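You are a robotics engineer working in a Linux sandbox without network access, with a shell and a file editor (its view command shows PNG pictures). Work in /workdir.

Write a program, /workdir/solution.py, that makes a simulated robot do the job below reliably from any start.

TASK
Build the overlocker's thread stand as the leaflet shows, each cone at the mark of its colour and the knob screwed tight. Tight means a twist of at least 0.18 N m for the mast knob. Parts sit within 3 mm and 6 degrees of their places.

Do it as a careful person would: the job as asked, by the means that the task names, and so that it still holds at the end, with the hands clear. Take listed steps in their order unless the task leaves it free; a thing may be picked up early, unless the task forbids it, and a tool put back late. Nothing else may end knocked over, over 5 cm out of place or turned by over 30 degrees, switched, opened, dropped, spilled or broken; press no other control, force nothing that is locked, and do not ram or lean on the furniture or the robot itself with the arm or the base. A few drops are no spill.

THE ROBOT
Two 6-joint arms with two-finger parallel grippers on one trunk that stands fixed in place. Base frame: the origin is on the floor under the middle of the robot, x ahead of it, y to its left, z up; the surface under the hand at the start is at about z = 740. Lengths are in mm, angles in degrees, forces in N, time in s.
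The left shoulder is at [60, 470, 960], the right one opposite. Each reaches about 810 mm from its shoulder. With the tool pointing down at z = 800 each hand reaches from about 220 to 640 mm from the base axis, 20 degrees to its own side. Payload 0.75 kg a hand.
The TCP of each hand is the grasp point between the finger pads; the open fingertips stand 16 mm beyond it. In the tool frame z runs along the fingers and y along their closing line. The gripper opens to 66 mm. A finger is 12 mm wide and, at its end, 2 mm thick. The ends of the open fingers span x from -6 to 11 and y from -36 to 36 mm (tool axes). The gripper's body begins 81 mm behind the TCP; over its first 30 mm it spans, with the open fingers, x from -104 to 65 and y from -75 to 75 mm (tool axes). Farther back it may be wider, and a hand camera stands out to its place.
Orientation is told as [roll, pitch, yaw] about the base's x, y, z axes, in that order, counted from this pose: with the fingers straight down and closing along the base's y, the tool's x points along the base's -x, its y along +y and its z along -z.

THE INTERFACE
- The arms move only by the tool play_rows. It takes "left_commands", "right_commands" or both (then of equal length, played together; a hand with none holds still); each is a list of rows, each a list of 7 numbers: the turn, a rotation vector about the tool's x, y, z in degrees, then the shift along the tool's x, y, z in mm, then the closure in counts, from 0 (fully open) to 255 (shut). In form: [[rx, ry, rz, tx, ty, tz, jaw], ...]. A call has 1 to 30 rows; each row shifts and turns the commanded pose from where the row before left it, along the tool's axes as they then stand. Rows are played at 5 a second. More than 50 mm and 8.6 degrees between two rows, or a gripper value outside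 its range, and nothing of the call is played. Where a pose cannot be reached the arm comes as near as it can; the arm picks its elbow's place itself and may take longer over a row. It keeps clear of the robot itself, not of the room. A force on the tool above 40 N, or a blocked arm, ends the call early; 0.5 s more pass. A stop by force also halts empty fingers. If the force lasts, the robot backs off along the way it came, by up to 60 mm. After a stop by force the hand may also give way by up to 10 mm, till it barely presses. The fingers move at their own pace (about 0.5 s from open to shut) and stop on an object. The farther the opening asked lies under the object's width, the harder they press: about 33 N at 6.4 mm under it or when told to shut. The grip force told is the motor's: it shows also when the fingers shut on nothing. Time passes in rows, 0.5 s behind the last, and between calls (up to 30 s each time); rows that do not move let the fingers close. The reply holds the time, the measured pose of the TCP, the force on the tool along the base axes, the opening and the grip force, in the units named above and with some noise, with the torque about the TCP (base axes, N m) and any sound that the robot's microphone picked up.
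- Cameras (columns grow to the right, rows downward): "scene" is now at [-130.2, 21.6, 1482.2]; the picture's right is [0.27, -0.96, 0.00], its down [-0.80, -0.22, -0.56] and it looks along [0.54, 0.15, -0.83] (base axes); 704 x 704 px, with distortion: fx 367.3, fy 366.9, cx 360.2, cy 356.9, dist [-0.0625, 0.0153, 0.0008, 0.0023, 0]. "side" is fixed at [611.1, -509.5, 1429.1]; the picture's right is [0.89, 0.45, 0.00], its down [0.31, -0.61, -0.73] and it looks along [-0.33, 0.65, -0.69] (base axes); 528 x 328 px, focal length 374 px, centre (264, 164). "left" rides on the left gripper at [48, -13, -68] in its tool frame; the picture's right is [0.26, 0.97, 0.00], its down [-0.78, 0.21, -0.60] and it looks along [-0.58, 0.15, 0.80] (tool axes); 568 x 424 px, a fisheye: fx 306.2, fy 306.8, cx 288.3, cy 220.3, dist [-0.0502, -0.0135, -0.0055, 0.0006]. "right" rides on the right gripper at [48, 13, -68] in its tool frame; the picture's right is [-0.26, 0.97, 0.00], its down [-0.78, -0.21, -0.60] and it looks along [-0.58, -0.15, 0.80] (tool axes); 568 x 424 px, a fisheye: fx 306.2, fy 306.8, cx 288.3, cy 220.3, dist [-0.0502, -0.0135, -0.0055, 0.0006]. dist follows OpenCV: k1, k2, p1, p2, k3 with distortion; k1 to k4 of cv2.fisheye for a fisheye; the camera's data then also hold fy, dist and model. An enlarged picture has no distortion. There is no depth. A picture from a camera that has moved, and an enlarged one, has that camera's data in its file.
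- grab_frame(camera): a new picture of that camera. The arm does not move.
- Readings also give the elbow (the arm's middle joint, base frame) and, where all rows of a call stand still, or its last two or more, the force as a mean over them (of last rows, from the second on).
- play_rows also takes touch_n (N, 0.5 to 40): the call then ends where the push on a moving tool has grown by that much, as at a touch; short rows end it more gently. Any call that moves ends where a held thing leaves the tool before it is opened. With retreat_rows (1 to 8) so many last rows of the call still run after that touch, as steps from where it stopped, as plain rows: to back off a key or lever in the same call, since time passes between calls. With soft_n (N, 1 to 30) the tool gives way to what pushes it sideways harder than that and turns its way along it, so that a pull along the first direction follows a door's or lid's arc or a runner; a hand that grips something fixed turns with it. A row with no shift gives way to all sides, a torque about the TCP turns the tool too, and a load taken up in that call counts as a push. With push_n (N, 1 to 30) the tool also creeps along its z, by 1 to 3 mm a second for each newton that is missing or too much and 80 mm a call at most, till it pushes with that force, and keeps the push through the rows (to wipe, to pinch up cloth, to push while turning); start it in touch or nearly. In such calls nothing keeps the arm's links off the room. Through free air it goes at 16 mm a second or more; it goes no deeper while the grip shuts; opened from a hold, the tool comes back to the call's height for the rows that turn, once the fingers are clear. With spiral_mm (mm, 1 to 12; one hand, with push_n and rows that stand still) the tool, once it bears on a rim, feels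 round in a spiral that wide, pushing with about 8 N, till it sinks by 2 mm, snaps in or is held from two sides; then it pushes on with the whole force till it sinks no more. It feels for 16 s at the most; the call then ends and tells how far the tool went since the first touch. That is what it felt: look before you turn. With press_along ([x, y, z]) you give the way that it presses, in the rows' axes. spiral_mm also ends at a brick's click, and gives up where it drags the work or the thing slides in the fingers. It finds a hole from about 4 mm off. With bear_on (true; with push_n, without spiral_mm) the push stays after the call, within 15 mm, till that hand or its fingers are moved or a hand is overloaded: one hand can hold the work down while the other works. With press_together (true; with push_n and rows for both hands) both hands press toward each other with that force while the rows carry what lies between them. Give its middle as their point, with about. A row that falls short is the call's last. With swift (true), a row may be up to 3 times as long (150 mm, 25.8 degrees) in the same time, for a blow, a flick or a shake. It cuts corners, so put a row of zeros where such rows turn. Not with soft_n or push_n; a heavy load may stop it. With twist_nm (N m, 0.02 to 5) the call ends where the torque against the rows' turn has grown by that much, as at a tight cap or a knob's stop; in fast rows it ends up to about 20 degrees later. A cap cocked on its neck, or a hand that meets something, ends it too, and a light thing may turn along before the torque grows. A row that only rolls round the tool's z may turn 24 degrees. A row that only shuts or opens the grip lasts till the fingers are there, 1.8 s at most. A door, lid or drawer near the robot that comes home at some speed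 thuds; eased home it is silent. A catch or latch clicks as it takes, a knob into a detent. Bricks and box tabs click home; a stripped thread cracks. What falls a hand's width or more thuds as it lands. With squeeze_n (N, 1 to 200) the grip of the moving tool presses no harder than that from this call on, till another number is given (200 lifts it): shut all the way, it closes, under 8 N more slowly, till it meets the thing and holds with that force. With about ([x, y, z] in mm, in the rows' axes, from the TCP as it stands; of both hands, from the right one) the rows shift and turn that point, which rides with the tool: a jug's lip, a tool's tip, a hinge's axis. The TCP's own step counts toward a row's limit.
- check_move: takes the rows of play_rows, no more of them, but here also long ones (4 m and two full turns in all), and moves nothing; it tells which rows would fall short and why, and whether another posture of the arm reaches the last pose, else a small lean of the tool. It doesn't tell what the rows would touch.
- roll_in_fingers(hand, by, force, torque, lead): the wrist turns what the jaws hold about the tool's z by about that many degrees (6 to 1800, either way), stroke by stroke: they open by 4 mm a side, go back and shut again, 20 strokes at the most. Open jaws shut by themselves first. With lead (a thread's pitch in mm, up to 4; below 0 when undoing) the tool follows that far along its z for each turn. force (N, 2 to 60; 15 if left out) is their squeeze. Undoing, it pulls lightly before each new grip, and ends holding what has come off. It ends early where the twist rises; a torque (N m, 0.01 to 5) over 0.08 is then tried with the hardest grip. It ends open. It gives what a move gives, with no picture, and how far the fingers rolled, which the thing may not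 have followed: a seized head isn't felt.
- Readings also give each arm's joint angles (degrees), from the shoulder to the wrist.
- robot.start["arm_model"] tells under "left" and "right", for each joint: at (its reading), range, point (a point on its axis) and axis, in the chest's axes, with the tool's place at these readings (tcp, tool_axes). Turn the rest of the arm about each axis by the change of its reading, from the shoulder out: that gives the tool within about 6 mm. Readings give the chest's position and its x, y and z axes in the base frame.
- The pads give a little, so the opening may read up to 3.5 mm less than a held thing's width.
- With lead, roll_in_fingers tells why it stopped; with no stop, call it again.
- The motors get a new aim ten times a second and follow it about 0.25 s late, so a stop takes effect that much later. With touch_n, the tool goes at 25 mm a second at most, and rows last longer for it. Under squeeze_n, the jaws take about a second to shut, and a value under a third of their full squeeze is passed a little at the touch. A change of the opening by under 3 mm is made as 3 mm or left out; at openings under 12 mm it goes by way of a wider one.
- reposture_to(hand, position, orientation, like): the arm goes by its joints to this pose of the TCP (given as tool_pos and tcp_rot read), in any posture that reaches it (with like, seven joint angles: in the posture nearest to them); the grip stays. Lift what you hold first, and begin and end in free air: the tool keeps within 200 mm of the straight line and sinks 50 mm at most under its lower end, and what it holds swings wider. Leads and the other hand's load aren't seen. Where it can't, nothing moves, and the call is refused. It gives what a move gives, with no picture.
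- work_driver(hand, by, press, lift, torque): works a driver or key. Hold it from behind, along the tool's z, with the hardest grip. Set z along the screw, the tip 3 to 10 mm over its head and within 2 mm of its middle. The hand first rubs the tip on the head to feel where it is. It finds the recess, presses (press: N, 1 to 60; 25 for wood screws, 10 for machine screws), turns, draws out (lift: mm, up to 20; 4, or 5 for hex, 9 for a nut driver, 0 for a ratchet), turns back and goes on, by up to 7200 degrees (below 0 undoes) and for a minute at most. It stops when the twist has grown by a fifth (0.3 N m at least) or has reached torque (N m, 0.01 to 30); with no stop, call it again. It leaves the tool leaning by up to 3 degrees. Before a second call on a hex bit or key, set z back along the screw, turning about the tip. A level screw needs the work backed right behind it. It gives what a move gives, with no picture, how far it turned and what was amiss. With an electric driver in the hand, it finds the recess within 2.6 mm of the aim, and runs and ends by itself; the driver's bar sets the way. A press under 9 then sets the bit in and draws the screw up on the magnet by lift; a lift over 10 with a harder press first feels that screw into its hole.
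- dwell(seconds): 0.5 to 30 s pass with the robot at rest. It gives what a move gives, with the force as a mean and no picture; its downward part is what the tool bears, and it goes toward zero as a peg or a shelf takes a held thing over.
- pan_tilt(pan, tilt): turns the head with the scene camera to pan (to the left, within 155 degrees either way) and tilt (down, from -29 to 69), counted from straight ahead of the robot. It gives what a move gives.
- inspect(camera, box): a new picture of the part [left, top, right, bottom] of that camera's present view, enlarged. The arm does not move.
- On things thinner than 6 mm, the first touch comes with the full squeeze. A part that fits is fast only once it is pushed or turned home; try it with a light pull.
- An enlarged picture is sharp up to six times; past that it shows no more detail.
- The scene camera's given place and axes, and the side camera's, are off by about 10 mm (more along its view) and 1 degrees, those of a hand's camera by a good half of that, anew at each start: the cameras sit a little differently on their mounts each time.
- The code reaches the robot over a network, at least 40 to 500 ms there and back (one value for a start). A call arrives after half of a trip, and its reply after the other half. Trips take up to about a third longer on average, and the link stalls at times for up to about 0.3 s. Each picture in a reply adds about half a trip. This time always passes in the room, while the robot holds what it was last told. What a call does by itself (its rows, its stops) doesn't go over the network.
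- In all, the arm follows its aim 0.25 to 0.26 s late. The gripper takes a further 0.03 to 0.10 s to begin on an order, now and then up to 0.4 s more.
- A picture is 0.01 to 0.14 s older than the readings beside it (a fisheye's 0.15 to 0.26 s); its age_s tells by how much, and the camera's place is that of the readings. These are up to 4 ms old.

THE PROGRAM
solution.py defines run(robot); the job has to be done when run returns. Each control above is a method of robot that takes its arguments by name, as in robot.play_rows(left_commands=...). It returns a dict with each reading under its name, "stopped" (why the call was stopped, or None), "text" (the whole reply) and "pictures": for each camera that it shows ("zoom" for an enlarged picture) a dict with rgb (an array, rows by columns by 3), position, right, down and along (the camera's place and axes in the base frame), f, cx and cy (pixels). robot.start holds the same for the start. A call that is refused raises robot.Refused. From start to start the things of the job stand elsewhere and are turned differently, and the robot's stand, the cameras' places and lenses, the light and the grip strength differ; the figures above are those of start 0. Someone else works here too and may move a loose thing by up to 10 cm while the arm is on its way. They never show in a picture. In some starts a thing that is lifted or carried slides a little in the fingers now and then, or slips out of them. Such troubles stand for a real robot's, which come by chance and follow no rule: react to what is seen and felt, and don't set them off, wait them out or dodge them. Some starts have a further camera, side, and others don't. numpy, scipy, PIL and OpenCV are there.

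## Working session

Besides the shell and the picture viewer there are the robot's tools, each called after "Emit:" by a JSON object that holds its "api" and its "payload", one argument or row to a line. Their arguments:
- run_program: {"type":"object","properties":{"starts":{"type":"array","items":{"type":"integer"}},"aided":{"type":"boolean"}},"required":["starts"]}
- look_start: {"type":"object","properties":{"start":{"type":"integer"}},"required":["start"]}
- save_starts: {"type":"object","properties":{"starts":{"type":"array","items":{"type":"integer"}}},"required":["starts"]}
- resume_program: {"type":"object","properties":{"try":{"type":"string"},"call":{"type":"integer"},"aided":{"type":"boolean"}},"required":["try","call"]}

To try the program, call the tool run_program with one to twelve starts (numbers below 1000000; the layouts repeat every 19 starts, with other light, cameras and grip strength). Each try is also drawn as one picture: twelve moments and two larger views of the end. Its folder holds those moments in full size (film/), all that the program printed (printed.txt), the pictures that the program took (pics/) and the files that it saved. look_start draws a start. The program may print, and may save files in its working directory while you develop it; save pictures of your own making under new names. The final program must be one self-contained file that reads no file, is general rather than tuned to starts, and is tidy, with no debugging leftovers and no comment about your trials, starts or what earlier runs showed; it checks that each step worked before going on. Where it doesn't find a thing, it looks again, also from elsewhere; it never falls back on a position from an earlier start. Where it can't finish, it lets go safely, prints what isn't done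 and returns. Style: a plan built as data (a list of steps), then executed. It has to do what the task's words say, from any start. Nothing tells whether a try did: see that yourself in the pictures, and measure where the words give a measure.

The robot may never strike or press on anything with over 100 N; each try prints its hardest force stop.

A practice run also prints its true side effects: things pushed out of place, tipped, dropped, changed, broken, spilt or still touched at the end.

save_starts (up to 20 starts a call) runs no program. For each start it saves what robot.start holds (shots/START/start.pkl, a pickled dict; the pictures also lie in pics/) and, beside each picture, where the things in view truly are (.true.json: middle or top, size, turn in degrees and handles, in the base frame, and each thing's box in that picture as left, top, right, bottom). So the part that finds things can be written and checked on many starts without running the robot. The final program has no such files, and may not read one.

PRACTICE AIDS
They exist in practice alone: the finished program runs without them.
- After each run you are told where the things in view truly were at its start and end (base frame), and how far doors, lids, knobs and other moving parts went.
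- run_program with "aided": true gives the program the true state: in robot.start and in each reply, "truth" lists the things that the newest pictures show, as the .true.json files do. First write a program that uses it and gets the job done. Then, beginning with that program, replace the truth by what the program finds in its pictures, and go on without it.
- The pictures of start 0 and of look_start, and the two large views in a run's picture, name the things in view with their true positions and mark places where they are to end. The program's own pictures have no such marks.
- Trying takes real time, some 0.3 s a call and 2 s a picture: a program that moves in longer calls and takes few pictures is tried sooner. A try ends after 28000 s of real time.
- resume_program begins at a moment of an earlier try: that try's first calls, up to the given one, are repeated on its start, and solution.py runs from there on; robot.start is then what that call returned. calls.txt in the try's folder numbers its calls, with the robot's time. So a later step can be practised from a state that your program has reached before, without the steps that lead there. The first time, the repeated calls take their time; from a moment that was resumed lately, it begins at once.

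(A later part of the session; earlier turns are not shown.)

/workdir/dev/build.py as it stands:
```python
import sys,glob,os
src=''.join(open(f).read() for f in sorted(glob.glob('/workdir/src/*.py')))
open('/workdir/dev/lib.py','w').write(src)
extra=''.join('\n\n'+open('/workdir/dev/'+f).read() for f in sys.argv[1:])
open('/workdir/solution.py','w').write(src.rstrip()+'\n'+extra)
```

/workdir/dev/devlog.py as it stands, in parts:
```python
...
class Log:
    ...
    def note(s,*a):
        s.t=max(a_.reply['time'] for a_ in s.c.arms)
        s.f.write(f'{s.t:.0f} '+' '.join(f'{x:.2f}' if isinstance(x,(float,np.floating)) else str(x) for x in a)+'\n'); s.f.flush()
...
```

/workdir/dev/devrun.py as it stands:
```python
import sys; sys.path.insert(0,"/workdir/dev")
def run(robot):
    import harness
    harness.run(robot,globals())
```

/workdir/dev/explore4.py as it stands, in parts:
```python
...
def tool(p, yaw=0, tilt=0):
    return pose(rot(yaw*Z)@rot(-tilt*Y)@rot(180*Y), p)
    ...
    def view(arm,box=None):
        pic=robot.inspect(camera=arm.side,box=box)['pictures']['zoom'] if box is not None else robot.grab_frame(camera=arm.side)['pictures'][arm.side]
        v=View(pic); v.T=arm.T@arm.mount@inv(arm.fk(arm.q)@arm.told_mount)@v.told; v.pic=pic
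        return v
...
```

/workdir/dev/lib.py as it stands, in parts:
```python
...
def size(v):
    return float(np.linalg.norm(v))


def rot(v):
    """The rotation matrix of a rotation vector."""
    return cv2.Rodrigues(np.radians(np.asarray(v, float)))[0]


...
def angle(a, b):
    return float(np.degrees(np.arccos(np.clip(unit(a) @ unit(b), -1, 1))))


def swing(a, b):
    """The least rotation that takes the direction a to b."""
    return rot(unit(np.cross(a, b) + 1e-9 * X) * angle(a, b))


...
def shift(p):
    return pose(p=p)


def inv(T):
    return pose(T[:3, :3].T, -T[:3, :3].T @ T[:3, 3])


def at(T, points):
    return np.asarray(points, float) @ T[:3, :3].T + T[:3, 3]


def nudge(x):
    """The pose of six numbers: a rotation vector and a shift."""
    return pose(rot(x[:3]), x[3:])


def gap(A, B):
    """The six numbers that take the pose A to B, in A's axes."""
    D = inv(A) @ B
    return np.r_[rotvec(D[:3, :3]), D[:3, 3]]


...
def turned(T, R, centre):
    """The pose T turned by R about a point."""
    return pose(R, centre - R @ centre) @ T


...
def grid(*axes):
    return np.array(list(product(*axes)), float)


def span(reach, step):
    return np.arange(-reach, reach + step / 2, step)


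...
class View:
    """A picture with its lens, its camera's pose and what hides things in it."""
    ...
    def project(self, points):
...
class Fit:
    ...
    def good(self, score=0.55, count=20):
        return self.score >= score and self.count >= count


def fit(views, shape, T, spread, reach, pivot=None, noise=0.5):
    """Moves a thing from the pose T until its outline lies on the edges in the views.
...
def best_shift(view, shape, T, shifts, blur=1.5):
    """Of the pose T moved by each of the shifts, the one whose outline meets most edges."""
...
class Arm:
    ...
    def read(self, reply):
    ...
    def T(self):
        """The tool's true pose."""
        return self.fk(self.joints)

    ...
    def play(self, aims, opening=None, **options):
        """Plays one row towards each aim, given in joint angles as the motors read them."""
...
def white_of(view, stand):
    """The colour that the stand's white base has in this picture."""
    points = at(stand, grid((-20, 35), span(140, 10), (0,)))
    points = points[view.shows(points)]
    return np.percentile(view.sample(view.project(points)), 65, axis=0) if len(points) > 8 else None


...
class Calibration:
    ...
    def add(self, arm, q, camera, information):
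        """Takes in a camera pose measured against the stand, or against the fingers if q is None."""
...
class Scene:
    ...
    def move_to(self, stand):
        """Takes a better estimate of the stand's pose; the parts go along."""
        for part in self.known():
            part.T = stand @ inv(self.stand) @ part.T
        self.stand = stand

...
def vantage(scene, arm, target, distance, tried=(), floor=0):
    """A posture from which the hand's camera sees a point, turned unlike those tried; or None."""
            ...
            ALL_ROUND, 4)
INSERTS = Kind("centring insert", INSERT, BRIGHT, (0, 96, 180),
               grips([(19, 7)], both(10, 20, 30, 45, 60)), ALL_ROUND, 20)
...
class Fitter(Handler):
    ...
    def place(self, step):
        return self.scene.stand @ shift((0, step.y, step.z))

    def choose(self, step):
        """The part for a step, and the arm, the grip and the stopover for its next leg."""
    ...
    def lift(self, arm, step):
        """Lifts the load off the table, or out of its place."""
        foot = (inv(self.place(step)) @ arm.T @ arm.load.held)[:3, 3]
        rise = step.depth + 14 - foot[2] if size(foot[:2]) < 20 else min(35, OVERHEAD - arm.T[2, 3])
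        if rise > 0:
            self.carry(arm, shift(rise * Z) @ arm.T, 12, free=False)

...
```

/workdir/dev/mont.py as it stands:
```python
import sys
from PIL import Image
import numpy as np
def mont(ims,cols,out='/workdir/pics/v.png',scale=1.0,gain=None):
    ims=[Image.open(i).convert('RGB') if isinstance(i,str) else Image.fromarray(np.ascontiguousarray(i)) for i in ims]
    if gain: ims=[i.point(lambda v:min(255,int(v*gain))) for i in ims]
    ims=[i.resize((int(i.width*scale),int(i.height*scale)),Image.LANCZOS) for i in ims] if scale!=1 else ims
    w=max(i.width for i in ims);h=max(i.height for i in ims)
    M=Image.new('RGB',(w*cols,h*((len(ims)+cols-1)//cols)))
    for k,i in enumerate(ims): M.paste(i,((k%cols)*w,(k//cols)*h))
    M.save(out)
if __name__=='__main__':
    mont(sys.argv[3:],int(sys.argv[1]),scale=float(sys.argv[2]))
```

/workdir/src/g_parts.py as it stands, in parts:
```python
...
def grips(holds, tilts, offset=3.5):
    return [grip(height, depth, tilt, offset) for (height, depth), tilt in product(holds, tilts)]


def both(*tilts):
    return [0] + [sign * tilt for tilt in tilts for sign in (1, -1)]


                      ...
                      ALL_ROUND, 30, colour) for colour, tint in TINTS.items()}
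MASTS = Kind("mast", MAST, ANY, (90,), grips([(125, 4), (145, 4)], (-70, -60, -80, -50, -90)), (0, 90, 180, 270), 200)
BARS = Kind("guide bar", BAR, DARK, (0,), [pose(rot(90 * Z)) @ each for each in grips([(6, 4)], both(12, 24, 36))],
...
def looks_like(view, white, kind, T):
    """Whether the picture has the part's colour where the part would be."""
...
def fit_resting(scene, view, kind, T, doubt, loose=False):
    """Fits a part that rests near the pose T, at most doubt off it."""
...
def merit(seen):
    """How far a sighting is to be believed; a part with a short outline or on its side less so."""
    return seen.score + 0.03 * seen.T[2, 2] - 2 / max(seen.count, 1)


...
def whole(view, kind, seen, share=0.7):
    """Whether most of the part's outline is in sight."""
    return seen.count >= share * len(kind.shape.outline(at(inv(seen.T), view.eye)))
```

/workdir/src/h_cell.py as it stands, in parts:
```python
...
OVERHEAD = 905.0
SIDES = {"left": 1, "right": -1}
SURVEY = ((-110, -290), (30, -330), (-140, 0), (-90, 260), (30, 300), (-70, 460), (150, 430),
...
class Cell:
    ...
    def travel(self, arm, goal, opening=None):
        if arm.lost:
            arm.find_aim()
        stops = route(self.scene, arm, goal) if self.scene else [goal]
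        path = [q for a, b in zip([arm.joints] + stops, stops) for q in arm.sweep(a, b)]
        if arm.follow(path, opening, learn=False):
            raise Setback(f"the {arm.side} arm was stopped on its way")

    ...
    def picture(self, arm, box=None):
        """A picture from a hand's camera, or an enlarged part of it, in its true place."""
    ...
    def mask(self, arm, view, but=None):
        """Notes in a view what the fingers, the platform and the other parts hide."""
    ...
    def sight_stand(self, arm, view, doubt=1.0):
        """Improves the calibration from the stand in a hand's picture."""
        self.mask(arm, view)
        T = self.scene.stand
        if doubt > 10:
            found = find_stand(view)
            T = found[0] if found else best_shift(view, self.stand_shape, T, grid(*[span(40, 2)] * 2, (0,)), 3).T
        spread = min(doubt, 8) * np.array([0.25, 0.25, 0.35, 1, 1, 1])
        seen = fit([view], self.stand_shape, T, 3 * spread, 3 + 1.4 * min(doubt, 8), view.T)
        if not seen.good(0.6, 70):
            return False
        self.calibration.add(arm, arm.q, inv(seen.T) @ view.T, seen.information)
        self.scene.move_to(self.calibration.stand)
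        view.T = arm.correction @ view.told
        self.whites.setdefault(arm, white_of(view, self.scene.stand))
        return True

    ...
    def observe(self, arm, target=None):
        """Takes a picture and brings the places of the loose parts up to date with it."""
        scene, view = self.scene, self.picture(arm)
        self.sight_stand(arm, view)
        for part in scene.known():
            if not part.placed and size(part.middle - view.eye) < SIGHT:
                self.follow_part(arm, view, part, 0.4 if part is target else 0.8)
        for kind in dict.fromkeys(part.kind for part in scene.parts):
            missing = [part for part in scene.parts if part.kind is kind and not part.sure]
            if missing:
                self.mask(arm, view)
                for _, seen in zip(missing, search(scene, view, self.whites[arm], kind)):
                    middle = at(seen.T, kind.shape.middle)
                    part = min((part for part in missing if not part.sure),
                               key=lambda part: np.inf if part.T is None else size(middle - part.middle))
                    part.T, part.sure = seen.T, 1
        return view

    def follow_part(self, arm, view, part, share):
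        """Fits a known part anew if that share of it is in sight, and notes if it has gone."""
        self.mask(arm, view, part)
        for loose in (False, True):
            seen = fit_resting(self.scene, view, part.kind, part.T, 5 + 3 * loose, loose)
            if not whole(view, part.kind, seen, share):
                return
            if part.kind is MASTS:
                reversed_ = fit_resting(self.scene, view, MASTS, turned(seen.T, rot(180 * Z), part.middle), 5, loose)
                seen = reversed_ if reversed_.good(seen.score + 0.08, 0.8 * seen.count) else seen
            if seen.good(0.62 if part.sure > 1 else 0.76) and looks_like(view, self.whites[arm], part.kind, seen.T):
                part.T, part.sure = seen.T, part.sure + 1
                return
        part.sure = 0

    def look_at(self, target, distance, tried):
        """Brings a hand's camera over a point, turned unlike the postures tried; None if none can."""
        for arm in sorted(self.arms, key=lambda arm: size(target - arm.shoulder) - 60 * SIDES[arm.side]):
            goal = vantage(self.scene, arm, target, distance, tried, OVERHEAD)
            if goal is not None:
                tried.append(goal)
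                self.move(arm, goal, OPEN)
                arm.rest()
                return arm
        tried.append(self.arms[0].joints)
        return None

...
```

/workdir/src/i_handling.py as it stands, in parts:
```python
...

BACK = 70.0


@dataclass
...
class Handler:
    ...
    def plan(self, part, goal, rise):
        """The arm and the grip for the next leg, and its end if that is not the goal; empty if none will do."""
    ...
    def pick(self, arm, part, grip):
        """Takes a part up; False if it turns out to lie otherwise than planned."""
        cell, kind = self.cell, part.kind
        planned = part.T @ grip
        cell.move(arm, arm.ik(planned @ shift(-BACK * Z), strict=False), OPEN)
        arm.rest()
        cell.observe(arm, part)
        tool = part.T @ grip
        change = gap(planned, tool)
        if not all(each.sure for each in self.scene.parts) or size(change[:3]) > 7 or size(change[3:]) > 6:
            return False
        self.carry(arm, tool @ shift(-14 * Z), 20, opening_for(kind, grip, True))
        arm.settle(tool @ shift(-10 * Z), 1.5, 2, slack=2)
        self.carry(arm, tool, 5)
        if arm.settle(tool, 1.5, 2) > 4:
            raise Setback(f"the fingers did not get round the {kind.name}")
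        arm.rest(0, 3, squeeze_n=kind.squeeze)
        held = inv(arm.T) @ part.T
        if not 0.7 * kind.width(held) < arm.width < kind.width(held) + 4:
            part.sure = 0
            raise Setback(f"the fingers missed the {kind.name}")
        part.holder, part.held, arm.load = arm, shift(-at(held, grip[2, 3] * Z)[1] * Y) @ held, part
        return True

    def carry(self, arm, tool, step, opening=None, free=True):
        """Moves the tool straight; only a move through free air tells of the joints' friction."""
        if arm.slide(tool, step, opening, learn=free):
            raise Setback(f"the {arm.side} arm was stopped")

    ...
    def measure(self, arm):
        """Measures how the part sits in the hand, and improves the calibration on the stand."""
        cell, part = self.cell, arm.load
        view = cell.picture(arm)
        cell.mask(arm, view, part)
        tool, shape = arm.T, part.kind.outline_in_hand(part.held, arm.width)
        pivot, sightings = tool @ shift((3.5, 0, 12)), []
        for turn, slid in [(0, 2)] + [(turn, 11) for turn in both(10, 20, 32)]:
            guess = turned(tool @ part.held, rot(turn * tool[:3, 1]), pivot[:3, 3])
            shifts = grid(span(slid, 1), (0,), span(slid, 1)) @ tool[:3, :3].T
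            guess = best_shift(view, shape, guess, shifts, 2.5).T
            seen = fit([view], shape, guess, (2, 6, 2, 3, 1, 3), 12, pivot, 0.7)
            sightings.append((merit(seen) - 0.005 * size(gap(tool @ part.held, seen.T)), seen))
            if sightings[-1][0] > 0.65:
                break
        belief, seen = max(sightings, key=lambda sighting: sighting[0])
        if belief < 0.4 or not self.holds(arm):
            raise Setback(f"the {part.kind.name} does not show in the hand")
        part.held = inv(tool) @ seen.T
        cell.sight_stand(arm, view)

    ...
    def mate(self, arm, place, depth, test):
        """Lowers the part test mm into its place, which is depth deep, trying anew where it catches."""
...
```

```bash
cd /workdir/runs; f(){ sed 's/centring //g; s/\[ */[/g; s/  */ /g' | cut -c1-$1; }; echo S9; sed -n '/STEP 12/,$p' 010_start9/notes.txt | grep -v slide | f 200;  grep roll 010_start9/texts.txt | cut -c1-700; echo S29;  sed -n '/STEP 12/,$p' 010_start29/notes.txt | grep -v slide | f 170; grep roll 010_start29/texts.txt | cut -c1-700; echo S0; grep -e mast -e '!!' 010_start0/notes.txt | sed 's/foam pad:[^/]*\/[0-9]*//g' | f 200 | head -12; echo S22; grep -e blue 010_start22/notes.txt | f 200
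```

```text
S9
170 STEP 12 call 73
170 PLAN mast 0 left from [-105. -4. 1.] tilt 70 None
180 observe 26 left blue cone:found[-63. 313. 37.]/1 knob:found[-112. 181. -5.]/1 target [0.3 0.8 -0.5 -2. 0.2 -2.6]
186 picked True mast w 11.10 grip 30.50
200 measure 27 mast w 11.10 moved [-0.7 -2. 1.2 -1.8 -0.9 -2.5] scores ['0.93/29'] stand 0.92/25 [-1.3 -0.9 0.6] at [-4.3 3. 38.5]
205 measure 28 mast w 11.10 moved [0.2 -1.8 0.6 -1.3 -1.5 -4. ] scores ['1.00/29'] stand 0.95/22 [-1.2 -0.8 0.4] at [-1.5 -0.2 28.1]
208 measure 29 mast w 11.10 moved [-0.1 0.1 -0. 0. 0.1 0.1] scores ['0.97/29'] stand 1.00/20 [-1.1 -0.9 -0.5] at [-3.9 -0.1 35.6]
215 measure 30 mast w 11.10 moved [-0.5 0.3 -0.1 0.3 0.6 0.9] scores ['0.86/28'] stand 1.00/23 [-1.1 -1. -0.5] at [3.6 -2.1 28.5]
218 measure 31 mast w 11.10 moved [-0.5 1.6 -0.5 1.6 1.6 4. ] scores ['1.00/28'] stand 1.00/26 [-1. -0.7 -0.5] at [4.1 -0.2 37.1]
225 measure 32 mast w 11.10 moved [-0.3 -0.7 0.1 -0.4 -0.1 -1.9] scores ['0.93/28'] stand 0.88/26 [-1.2 -0.7 -0. ] at [-0.8 -0.7 21.9]
235 confirm 33 True mast 0.83/72 [0.2 1.5 0.1 -1.1 -0.3 -1.5]
235 STEP 13 call 114
235 PLAN guide bar 0 left from [-177. -0. 2.] tilt 12 None
241 observe 34 left target [-0.2 -0.2 0.1 0.1 -0.3 0.4]
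248 picked True guide bar w 19.20 grip 31.50
260 measure 35 guide bar w 19.20 moved [-0.6 0.1 -0.2 1.5 -0.1 -0.1] scores ['1.00/105'] stand 0.84/44 [0.2 -0.3 0. ] at [-0.3 -1.6 224.1]
268 measure 36 guide bar w 19.20 moved [-0.1 0. -0.1 -0. -0. -0. ] scores ['1.00/105'] stand 0.83/42 [0.2 -0.4 0.5] at [-1. -0.1 197.2]
276 confirm 37 True guide bar 1.00/111 [-0.1 -0.4 -0.1 0.6 0.4 0.1]
276 STEP 14 call 139
276 PLAN knob 0 left from [-112. 181. -5.] tilt 0 None
282 observe 38 left target [0.3 -0.2 0.1 0.4 -4. 0.1]
290 picked True knob w 29.10 grip 17.80
299 measure 39 knob w 29.10 moved [0.1 -3.9 0. -0.3 -0.1 -1.3] scores ['1.00/24'] stand 0.80/92 [0.3 0.2 1.1] at [3.8 2.6 229.2]
308 measure 40 knob w 28.20 moved [0. -2.8 0. -0.1 -0.1 -0.9] scores ['1.00/21'] stand 0.88/94 [0.3 -0.6 0.7] at [0.3 -0.5 208.8]
348 PRINT {'stopped': 'the force on the tool changed by as much as was asked; the commanded pose is now the measured one', 'text': 'time: 347.8\nleft_tool_pos: [500.8, 153.4, 1034.3]\nleft_tcp_rot: [-
357 confirm 42 True knob 1.00/35 [0.4 -0.2 -0. -0.1 -0.6 1.8]
357 STEP 15 call 167
364 cpu 44.69
#159 roll_in_fingers [('hand', 'left'), ('by', 1080), ('force', 15), ('torque', 0.3), ('lead', 1.0)] ['time: 347.8', 'stopped: the force on the tool changed by as much as was asked; the commanded pose is now the measured one', 'fingers rolled: 101.0', 'strokes: 3']
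S29
206 STEP 12 call 95
206 PLAN mast 0 left from [-104. -2. 1.] tilt 60 None
215 observe 31 left guide bar:LOST[-177. 0. 2.]/0 target [-0.1 1.1 -1.4 -0.7 -1.1 -1.6]
215 picked False mast w 66.00 grip 0.00
222 observe 32 left guide bar:found[-177. -0. 2.]/0
228 observe 33 left
228 PLAN mast 0 left from [-104. -3. -0.] tilt 70 None
235 observe 34 left target [0.3 0.3 -1.3 -0.2 -1.2 -2. ]
242 picked True mast w 11.20 grip 33.20
254 measure 35 mast w 11.00 moved [0.3 1.3 0.3 1.7 -0.3 -1.1] scores ['0.94/17'] stand 1.00/25 [-1.1 -0.6 -0.4] at [-5.9 4.4 42.1]
260 measure 36 mast w 11.00 moved [0.1 -0.2 0.1 -0.1 -0.3 -0.7] scores ['1.00/17'] stand 0.95/41 [-0.4 -0.7 0.1] at [-1. 0.6 20.9]
272 confirm 38 True mast 0.80/100 [0.2 -0.3 0.4 -0.2 -0.8 0.9]
272 STEP 13 call 135
272 PLAN guide bar 0 left from [-177. -0. 2.] tilt 0 None
277 observe 39 left target [-0.2 0.1 0.1 -0.5 0.2 0.2]
279 TEXT ["left hand out of reach, approached as far as the arm can: row 3 (row 3: the arm would meet the robot's body; short by 14.0 mm and 0.0 degrees)"]
284 picked True guide bar w 19.30 grip 32.70
289 measure 40 guide bar w 19.30 moved [-0.3 0.1 0.2 0.6 0.4 -0.3] scores ['0.98/85'] stand 0.80/84 [1.2 -1.3 0.6] at [3.2 -11.2 223.9]
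296 measure 41 guide bar w 19.30 moved [-0.2 -0. -0. 0. -0. 0. ] scores ['0.95/83'] stand 0.83/83 [-0.4 0.5 -2.1] at [-0.1 -0.6 200.8]
299 measure 42 guide bar w 19.30 moved [0.1 0.1 -0. 0. 0. -0. ] scores ['0.94/85'] stand 0.85/82 [-0.3 0. -1.7] at [-1.1 -1.3 223.1]
304 measure 43 guide bar w 19.30 moved [0.1 -0. 0. 0. -0. 0. ] scores ['0.95/84'] stand 0.83/83 [0.1 -0.1 -2.2] at [-1.6 -1.2 201.7]
306 measure 44 guide bar w 19.30 moved [-0.2 -0. 0. -0.1 0. 0.1] scores ['0.96/83'] stand 0.84/83 [-0.6 -0. -2.2] at [-1.3 -1.5 222.9]
313 measure 45 guide bar w 19.30 moved [0.1 0. -0. 0. -0. -0. ] scores ['0.96/83'] stand 0.78/93 [0.1 0.1 3.7] at [-0.5 0.5 191.6]
318 confirm 46 True guide bar 0.97/116 [-0.1 -1.1 0.2 0.1 0.3 0.1]
318 STEP 14 call 176
318 PLAN knob 0 left from [-104. 143. -7.] tilt 0 None
324 observe 47 left target [0.2 -0.2 -0. 0.2 -3.8 2.3]
332 picked True knob w 28.60 grip 20.60
340 measure 48 knob w 28.60 moved [-0. 0.7 -0. 1.4 0.2 -2.3] scores ['1.00/22'] stand 0.74/80 [0.9 0. 1. ] at [10.5 -8.8 218.8]
347 measure 49 knob w 28.60 moved [-0. -0.8 -0. 0. 0.1 -0. ] scores ['0.96/23'] stand 0.78/99 [0.1 0.3 3.2] at [-0.9 0.5 208.7]
397 PRINT {'stopped': 'the force on the tool changed by as much as was asked; the commanded pose is now the measured one', 'text': 'time: 397.2\nleft_tool_pos: [404.5, 10
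404 confirm 51 True knob 1.00/32 [0.3 0. -0. -0.3 -0.3 1.2]
404 STEP 15 call 205
411 cpu 63.25
#197 roll_in_fingers [('hand', 'left'), ('by', 1080), ('force', 15), ('torque', 0.3), ('lead', 1.0)] ['time: 397.2', 'stopped: the force on the tool changed by as much as was asked; the commanded pose is now the measured one', 'fingers rolled: 102.0', 'strokes: 4']
S0
63 observe 14 right guide bar:found[-177. 3. 1.]/0 insert:found[8. -407. 1.]/15 insert:found[-115. -214. 6.]/0 insert:found[-127. -344. 6.]/1 mast:found[-104. -1. 2.]/90
166 PLAN mast 0 left from [-105. -3. 2.] tilt 50 None
175 picked False mast w 65.90 grip 0.20
188 PLAN mast 0 left from [-104. -3. 1.] tilt 50 None
195 picked False mast w 65.90 grip 0.10
208 PLAN mast 0 left from [-104. -3. 1.] tilt 50 None
215 picked False mast w 65.90 grip 0.10
228 PLAN mast 0 left from [-105. -3. 1.] tilt 50 None
235 picked False mast w 65.90 grip 0.00
248 PLAN mast 0 left from [-104. -3. 0.] tilt 50 None
255 picked False mast w 65.90 grip 0.00
268 PLAN mast 0 left from [-104. -3. 0.] tilt 50 None
S22
82 observe 16 left blue cone:found[-59. 242. 37.]/0 knob:found[-88. 148. -5.]/0 guide bar:found[-177. -0. 2.]/0 mast:found[-104. -3. 2.]/90
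94 observe 17 left yellow cone:found[21. 246. 38.]/0 green cone:found[-60. 334. 38.]/0 blue cone:LOST[-59. 242. 37.]/0
98 observe 18 left blue cone:found[-60. 240. 37.]/0 guide bar:LOST[-177. -0. 2.]/0
131 observe 24 left blue cone:LOST[-60. 240. 37.]/0
193 observe 35 left blue cone:found[-59. 240. 38.]/0
202 observe 36 left blue cone:LOST[-59. 240. 38.]/0
263 GAVE UP not found: blue cone
```

```bash
cd /workdir/runs; grep -A3 -B1 "PLAN mast" 010_start0/notes.txt | head -8 | cut -c1-200; grep -B2 -A5 TEXT 010_start29/notes.txt | cut -c1-130; python3 ../dev/mont.py 3 0.8 010_start9/ov/027_held.jpg 010_start9/ov/031_held.jpg 010_start29/ov/035_held.jpg 010_start9/ov/026_target.jpg  $(ls 010_start0/ov/*target.jpg | head -1) 010_start9/ov/040_held.jpg
```

```text
166 STEP 12 call 87
166 PLAN mast 0 left from [-105.   -3.    2.] tilt 50 None
175 observe 30 left guide bar:LOST[-177.   -0.    2.]/0 target [ 0.1  1.  -1.3 -0.8 -0.7 -2. ]
175 picked False mast w 65.90 grip 0.20
182 observe 31 left guide bar:found[-177.    0.    2.]/0
188 observe 32 left
188 PLAN mast 0 left from [-104.   -3.    1.] tilt 50 None
195 observe 33 left guide bar:LOST[-177.   -0.    2.]/0 target [ 0.3  0.4 -1.4  0.2 -0.9 -3.7]
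272 PLAN guide bar 0 left from [-177.   -0.    2.] tilt 0 None
277 observe 39 left target [-0.2  0.1  0.1 -0.5  0.2  0.2]
279 TEXT ["left hand out of reach, approached as far as the arm can: row 3 (row 3: the arm would meet the robot's body; short by 1
279     slide 20 by 54 err [ 2.1  1.2 13.1] q [  0 -18  -1  -9  17   3] F [ 0 -2  6]
280     slide 30 by 17 err [0.8 1.5 7.5] q [ -1 -10  -1  -3  14   2] F [ 0 -2  5]
281     slide 30 by 8 err [0.8 0.9 4.1] q [ 0 -6  0 -3  7  2] F [ 2 -4  6]
282     slide 5 by 14 err [ 0.9 -0.3  2.9] q [ 0 -5  1 -2  0  3] F [ 2 -3  5]
283     slide 30 by 3 err [0.2 0.6 1. ] q [ 0 -2  0 -3  2  3] F [-6 13  4]
```

View /workdir/pics/v.png

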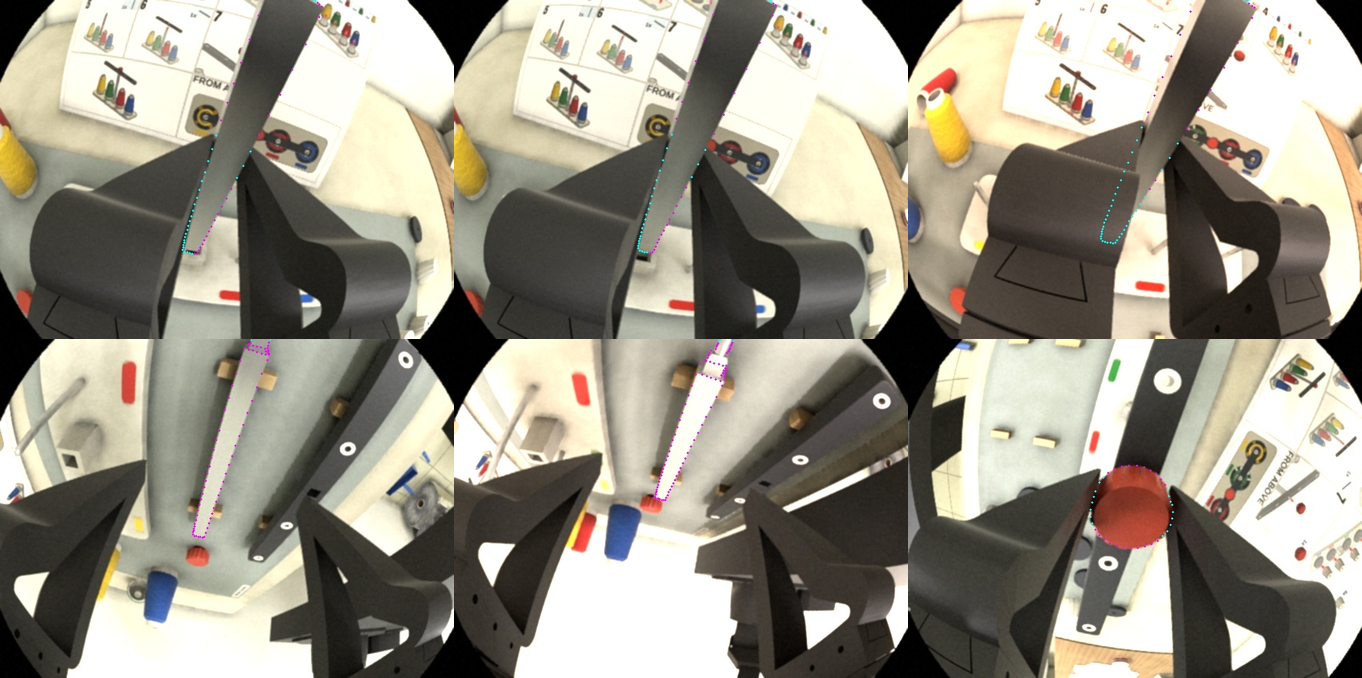

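```bash
cd /workdir; python3 - <<'E'
p='src/h_cell.py'; s=open(p).read()
s=s.replace('''        """Improves the calibration from the stand in a hand's picture."""
        self.mask(arm, view)
''','''        """Improves the calibration from the stand in a hand's picture, and sets the scene as it shows there."""
        self.scene.move_to(self.calibration.stand)
        self.mask(arm, view)
''')
s=s.replace("""        if not seen.good(0.6, 70):
            return False
        self.calibration.add(arm, arm.q, inv(seen.T) @ view.T, seen.information)
        self.scene.move_to(self.calibration.stand)
        view.T = arm.correction @ view.told
""","""        if not (seen.good(0.6, 70) or doubt <= 1 and seen.good(0.78)):
            return False
        camera = inv(seen.T) @ view.T
        self.calibration.add(arm, arm.q, camera, seen.information)
        view.T = arm.correction @ view.told
        rest = gap(inv(self.calibration.stand) @ view.T, camera)
        rest = np.linalg.solve(seen.information + np.diag(1 / SAG ** 2), seen.information @ rest)
        self.scene.move_to(view.T @ nudge(-rest) @ inv(view.T) @ self.calibration.stand)
""")
s=s.replace("""        self.whites.setdefault(arm, white_of(view, self.scene.stand))
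""","""        if self.whites.get(arm) is None:
            self.whites[arm] = white_of(view, self.scene.stand)
""")
s=s.replace("""SIDES = {""","""SAG = np.array([0.3, 0.3, 0.3, 1.2, 1.2, 1.2])
SIDES = {""")
a=s.index("    def follow_part("); b=s.index("    def look_at(")
s=s[:a]+'''    def follow_part(self, arm, view, part, aimed):
        """Fits a known part anew if enough of it is in sight, and notes if it has gone."""
        self.mask(arm, view, part)
        best = 0
        for loose in (False, True):
            seen = fit_resting(self.scene, view, part.kind, part.T, 5 + 3 * loose, loose)
            if not whole(view, part.kind, seen, 0.35 if aimed else 0.75):
                return
            if part.kind is MASTS:
                other = fit_resting(self.scene, view, MASTS, turned(seen.T, rot(180 * Z), part.middle), 5, loose)
                seen = other if other.good(seen.score + 0.08, 0.8 * seen.count) else seen
            if seen.good(0.62 if aimed else 0.78) and looks_like(view, self.whites[arm], part.kind, seen.T):
                part.T, part.sure = seen.T, part.sure + 1
                return
            best = max(best, seen.score)
        if aimed or part.sure < 2 or best < 0.5:
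            part.sure = 0

'''+s[b:]
s=s.replace("self.follow_part(arm, view, part, 0.4 if part is target else 0.8)","self.follow_part(arm, view, part, part is target)")
open(p,'w').write(s)

p='src/g_parts.py'; s=open(p).read()
s=s.replace("grips([(125, 4), (145, 4)], (-70, -60, -80, -50, -90))","grips([(148, 4), (128, 4)], (-60, -50, -70, -80, -90))")
open(p,'w').write(s)

p='src/i_handling.py'; s=open(p).read()
s=s.replace("""        part.holder, part.held, arm.load = arm, shift(-at(held, grip[2, 3] * Z)[1] * Y) @ held, part
""","""        between_fingers = at(held, at(grip, FINGERTIPS)[2] * Z)
        if isinstance(part.shape, Prism):
            face = held[:3, np.abs(held[1, :3]).argmax()]
            held = turned(held, swing(face, np.sign(face[1]) * Y), between_fingers)
        part.holder, part.held, arm.load = arm, shift(-between_fingers[1] * Y) @ held, part
""")
s=s.replace("BACK = 70.0\n","BACK = 70.0\nFINGERTIPS = np.array([3.5, 0, 12])\n")
a=s.index("        pivot, sightings = tool"); b=s.index("        belief, seen = max(")
s=s[:a]+'''        pivot, expected = tool @ shift(FINGERTIPS), tool @ part.held
        seen = fit([view], shape, expected, (0.7, 0.7, 0.7, 1.5, 0.7, 1.5), 10, pivot, 0.7)
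        sightings = [(merit(seen) + 0.06, seen)]
        for turn, slid in [(0, 2)] + [(turn, 11) for turn in both(10, 20, 32)]:
            guess = turned(expected, rot(turn * tool[:3, 1]), pivot[:3, 3])
            shifts = grid(span(slid, 1), (0,), span(slid, 1)) @ tool[:3, :3].T
            guess = best_shift(view, shape, guess, shifts, 2.5).T
            seen = fit([view], shape, guess, (2, 6, 2, 3, 1, 3), 12, pivot, 0.7)
            sightings.append((merit(seen) - 0.005 * size(gap(inv(pivot) @ expected, inv(pivot) @ seen.T)), seen))
            if max(belief for belief, _ in sightings) > 0.66:
                break
'''+s[b:]
open(p,'w').write(s)
E
cd dev; python3 build.py devrun.py; cat > opts.py <<'E'
RESUME='010_start9/ck14.pkl'; STOP=14
def HOOK(c,h,D,G,robot,plan):
    globals().update({k:v for k,v in G.items() if not k.startswith('__')}); step=plan[14]
    def knob(tag,arm):
        r=robot.grab_frame(camera='left'); t=[t for t in r['truth'] if 'knob' in t['name']]
        D.note(tag,[(t['centre'],t['yaw'],t['tilt'],t['foot_top_z']) for t in t],'tool',(inv(c.scene.stand)@arm.T)[:3,3],'tilt',angle(arm.T[:3,2],-Z),'q5',arm.q[5],'F',arm.force,'T',arm.reply['left_ft_torque'],'w',arm.width)
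    part,arm,grip,via=h.choose(step); h.pick(arm,part,grip); h.lift(arm,step)
    h.mate(arm,lambda:h.place(step),step.depth,step.test); knob('mated',arm)
    h.carry(arm,shift(-2*Z)@arm.T,4,free=False); knob('pressed',arm)
    for k in range(6):
        d=np.r_[0,0,0,0,0,20*arm.sense]; arm.play([arm.aim+d/3,arm.aim+2*d/3,arm.aim+d]); knob('turned',arm)
    R=c.arms[1]; goal=vantage(c.scene,R,at(c.scene.stand,(0,-150,150)),260,(),905); c.travel(R,goal); R.rest()
    v=c.picture(R); u=v.project(at(c.scene.stand,(0,0,205))); D.note(u)
    robot.inspect(camera='right',box=[int(u[0]-40),int(u[1]-30),int(u[0]+40),int(u[1]+30)])
    v=View(robot.grab_frame(camera='scene')['pictures']['scene']); u=v.project(at(c.scene.stand,(0,0,205)))
    robot.inspect(camera='scene',box=[int(u[0]-40),int(u[1]-30),int(u[0]+40),int(u[1]+30)])
E
```

```text
(no output)
```

Emit:
{"api": "resume_program", "payload": {
  "try": "010_start9",
  "call": 139,
  "aided": true
}}

```text
start 9: the program ran to its end; ended at 328 s after 39 calls; force stops 0; side effects: ts knob is still touched; picture: runs/011_start9/film.png
truly, at the start (base frame, mm): foam pad middle [392.0, -13.0, 753.0], turned -67.0 degrees; centring insert middle [386.0, -223.0, 769.0], turned -84.0 degrees; yellow overlock cone middle [542.0, 395.0, 801.0], turned -90.0 degrees; foam pad middle [507.0, -155.0, 753.0], turned 100.0 degrees; centring insert middle [492.0, -254.0, 765.0], turned 104.0 degrees; green overlock cone middle [510.0, 637.0, 763.0], turned -8.0 degrees; foam pad middle [475.0, -80.0, 753.0], turned -90.0 degrees; centring insert middle [317.0, -60.0, 769.0], turned -90.0 degrees; red overlock cone middle [591.0, 498.0, 801.0], turned 19.0 degrees; foam pad middle [580.0, -249.0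, 750.0], turned -12.0 degrees; centring insert middle [376.0, -154.0, 769.0], turned -170.0 degrees; blue overlock cone middle [443.0, 462.0, 801.0], turned 104.0 degrees; square mast middle [402.0, 154.0, 765.0], turned 177.0 degrees; thread guide bar middle [330.0, 155.0, 765.0], turned -90.0 degrees; mast knob middle [395.0, 332.0, 759.0], turned 139.0 degrees; thread stand board middle [442.0, 155.0, 749.0], turned -90.0 degrees
truly, at the end (base frame, mm): foam pad middle [392.0, -13.0, 753.0], turned -67.0 degrees; centring insert middle [386.0, -223.0, 769.0], turned -84.0 degrees; yellow overlock cone middle [542.0, 395.0, 801.0], turned -90.0 degrees; foam pad middle [507.0, -155.0, 753.0], turned 100.0 degrees; centring insert middle [492.0, -254.0, 765.0], turned 104.0 degrees; green overlock cone middle [510.0, 637.0, 763.0], turned -8.0 degrees; foam pad middle [475.0, -80.0, 753.0], turned -90.0 degrees; centring insert middle [317.0, -60.0, 769.0], turned -90.0 degrees; red overlock cone middle [591.0, 498.0, 801.0], turned 19.0 degrees; foam pad middle [580.0, -249.0, 750.0], turned -12.0 degrees; centring insert middle [376.0, -154.0, 769.0], turned -170.0 degrees; blue overlock cone middle [443.0, 462.0, 801.0], turned 104.0 degrees; square mast middle [507.0, 155.0, 872.0], turned -4.0 degrees; thread guide bar middle [507.0, 155.0, 962.0], turned 85.0 degrees; mast knob middle [507.0, 154.0, 984.0], turned 98.0 degrees; thread stand base middle [507.0, 155.0, 791.0], turned -90.0 degrees
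```

```bash
cd /workdir; cat runs/011_start9/notes.txt | tail -60; ls runs/011_start9/pics | tail -20; wc -l src/*.py; cat dev/opts.py
```

```text
276 STEP 14 call 139
276 PLAN knob 0 left from [-112.  181.   -5.] tilt 0 None
282 observe 1 left target [ 0.3 -0.1  0.3  0.5 -4.2  0.7]
284     slide 20 by 54 err [-1.1 -2.4 -0.5] q [ 2  0  2  5 -4 -9] F [3 0 7]
286     slide 30 by 4 err [-1.5 -1.3 -0.6] q [ 2  1  0  2  2 -3] F [-11   5   5]
287     slide 30 by 2 err [ 2.8 -1.7  4.5] q [ 1 -7 -1  0 -2  0] F [10 -4 -8]
289     slide 5 by 15 err [-0.6 -0.2 -0.3] q [-1  1  0  6  1 -7] F [0 0 6]
290 picked True knob w 29.10 grip 17.90
292     slide 12 by 35 err [ 1.2 -1.   2.4] q [ 0 -4  0  1 -1 -3] F [ -2   0 -11]
298 measure 2 knob w 29.10 moved [ 0.  -0.1 -0.   0.4  0.1 -1. ] scores ['0.90/20', '0.92/24'] stand 0.80/51 [ 0.6 -0.3  0.3] at [  3.6   2.8 225.7]
300     slide 6 by 7 err [ 1.5  1.6 -2.7] q [ -1   9 -12  -2   9   4] F [ 29 -19   9]
302     slide 6 by 2 err [ 0.8  1.1 -1.2] q [-1  2 -2 -2  2  3] F [ 28 -20   8]
303     slide 30 by 1 err [ 0.6  1.1 -0.1] q [-1  2 -4 -2  4  4] F [ 27 -18   8]
304     slide 30 by 1 err [ 0.1 -0.5 -0.3] q [ 0 -1  2  2 -3 -1] F [ 28 -20   8]
306     slide 3 by 8 err [-0.5  1.   0.8] q [-1 -7 12  0 -8 -2] F [ 22 -16   5]
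306 measure 3 knob w 29.10 moved [ 0.  -0.   0.   0.2 -0.2 -0.2] scores ['0.95/20', '0.95/20'] stand 0.84/44 [ 0.4 -0.2  0.3] at [ -0.3   0.5 208.7]
306 mated [([507.0, 156.0, 981.0], -145.0, 0, [971.0, 991.0])] tool [ -0.6  -0.3 227.5] tilt 1.21 q5 126.94 F [ 22.2 -15.9   5.1] T [0.13, 0.34, 0.03] w 29.10
308     slide 4 by 2 err [-0.7  0.5  1.9] q [ 0 -4  3  0 -1  0] F [ 25 -18   8]
308 pressed [([506.0, 156.0, 981.0], -145.0, 0, [971.0, 991.0])] tool [ -1.3   0.1 227.5] tilt 1.33 q5 126.98 F [ 25.  -18.2   7.5] T [0.18, 0.36, 0.03] w 29.10
310 turned [([506.0, 156.0, 981.0], -164.0, 0, [971.0, 991.0])] tool [ -2.    0.3 227.4] tilt 1.61 q5 107.48 F [ 15.2 -11.    2.9] T [-0.06, 0.19, 0.07] w 29.10
312 turned [([506.0, 156.0, 982.0], 176.0, 0, [972.0, 992.0])] tool [ -1.6   0.2 228.5] tilt 1.72 q5 87.53 F [ 19.9 -14.9   6.6] T [0.34, 0.51, 0.03] w 29.10
314 turned [([507.0, 156.0, 982.0], 156.0, 0, [972.0, 993.0])] tool [ -1.5   0.6 228.8] tilt 1.72 q5 67.28 F [-0.4 -0.4 -5.8] T [-0.02, -0.22, 0.08] w 29.10
316 turned [([507.0, 155.0, 985.0], 137.0, 0, [975.0, 995.0])] tool [ -1.7   0.3 232.1] tilt 1.88 q5 47.14 F [ 16.4 -12.9   7.3] T [0.35, 0.4, 0.04] w 29.10
318 turned [([508.0, 155.0, 983.0], 117.0, 0, [973.0, 993.0])] tool [ -1.1   0.3 229.3] tilt 1.93 q5 27.20 F [ 20.  -14.9   6.3] T [0.08, 0.27, 0.04] w 29.10
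320 turned [([507.0, 154.0, 983.0], 98.0, 0, [973.0, 993.0])] tool [ -1.7   0.7 230. ] tilt 1.84 q5 7.22 F [ 19.7 -14.1   4.5] T [0.13, 0.37, 0.03] w 29.10
325 [392.7 252. ]
325 cpu 1.62
195_left.json
195_left.png
197_left.json
197_left.png
199_left.json
199_left.png
201_left.json
201_left.png
203_left.json
203_left.png
205_left.json
205_left.png
209_right.json
209_right.png
210_zoom.json
210_zoom.png
211_scene.json
211_scene.png
212_zoom.json
212_zoom.png
  115 src/a_geom.py
  236 src/b_vision.py
  177 src/c_shapes.py
  187 src/d_arm.py
   96 src/e_calib.py
  107 src/f_scene.py
  217 src/g_parts.py
  210 src/h_cell.py
  256 src/i_handling.py
  115 src/j_job.py
 1716 total
RESUME='010_start9/ck14.pkl'; STOP=14
def HOOK(c,h,D,G,robot,plan):
    globals().update({k:v for k,v in G.items() if not k.startswith('__')}); step=plan[14]
    def knob(tag,arm):
        r=robot.grab_frame(camera='left'); t=[t for t in r['truth'] if 'knob' in t['name']]
        D.note(tag,[(t['centre'],t['yaw'],t['tilt'],t['foot_top_z']) for t in t],'tool',(inv(c.scene.stand)@arm.T)[:3,3],'tilt',angle(arm.T[:3,2],-Z),'q5',arm.q[5],'F',arm.force,'T',arm.reply['left_ft_torque'],'w',arm.width)
    part,arm,grip,via=h.choose(step); h.pick(arm,part,grip); h.lift(arm,step)
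    h.mate(arm,lambda:h.place(step),step.depth,step.test); knob('mated',arm)
    h.carry(arm,shift(-2*Z)@arm.T,4,free=False); knob('pressed',arm)
    for k in range(6):
        d=np.r_[0,0,0,0,0,20*arm.sense]; arm.play([arm.aim+d/3,arm.aim+2*d/3,arm.aim+d]); knob('turned',arm)
    R=c.arms[1]; goal=vantage(c.scene,R,at(c.scene.stand,(0,-150,150)),260,(),905); c.travel(R,goal); R.rest()
    v=c.picture(R); u=v.project(at(c.scene.stand,(0,0,205))); D.note(u)
    robot.inspect(camera='right',box=[int(u[0]-40),int(u[1]-30),int(u[0]+40),int(u[1]+30)])
    v=View(robot.grab_frame(camera='scene')['pictures']['scene']); u=v.project(at(c.scene.stand,(0,0,205)))
    robot.inspect(camera='scene',box=[int(u[0]-40),int(u[1]-30),int(u[0]+40),int(u[1]+30)])
```

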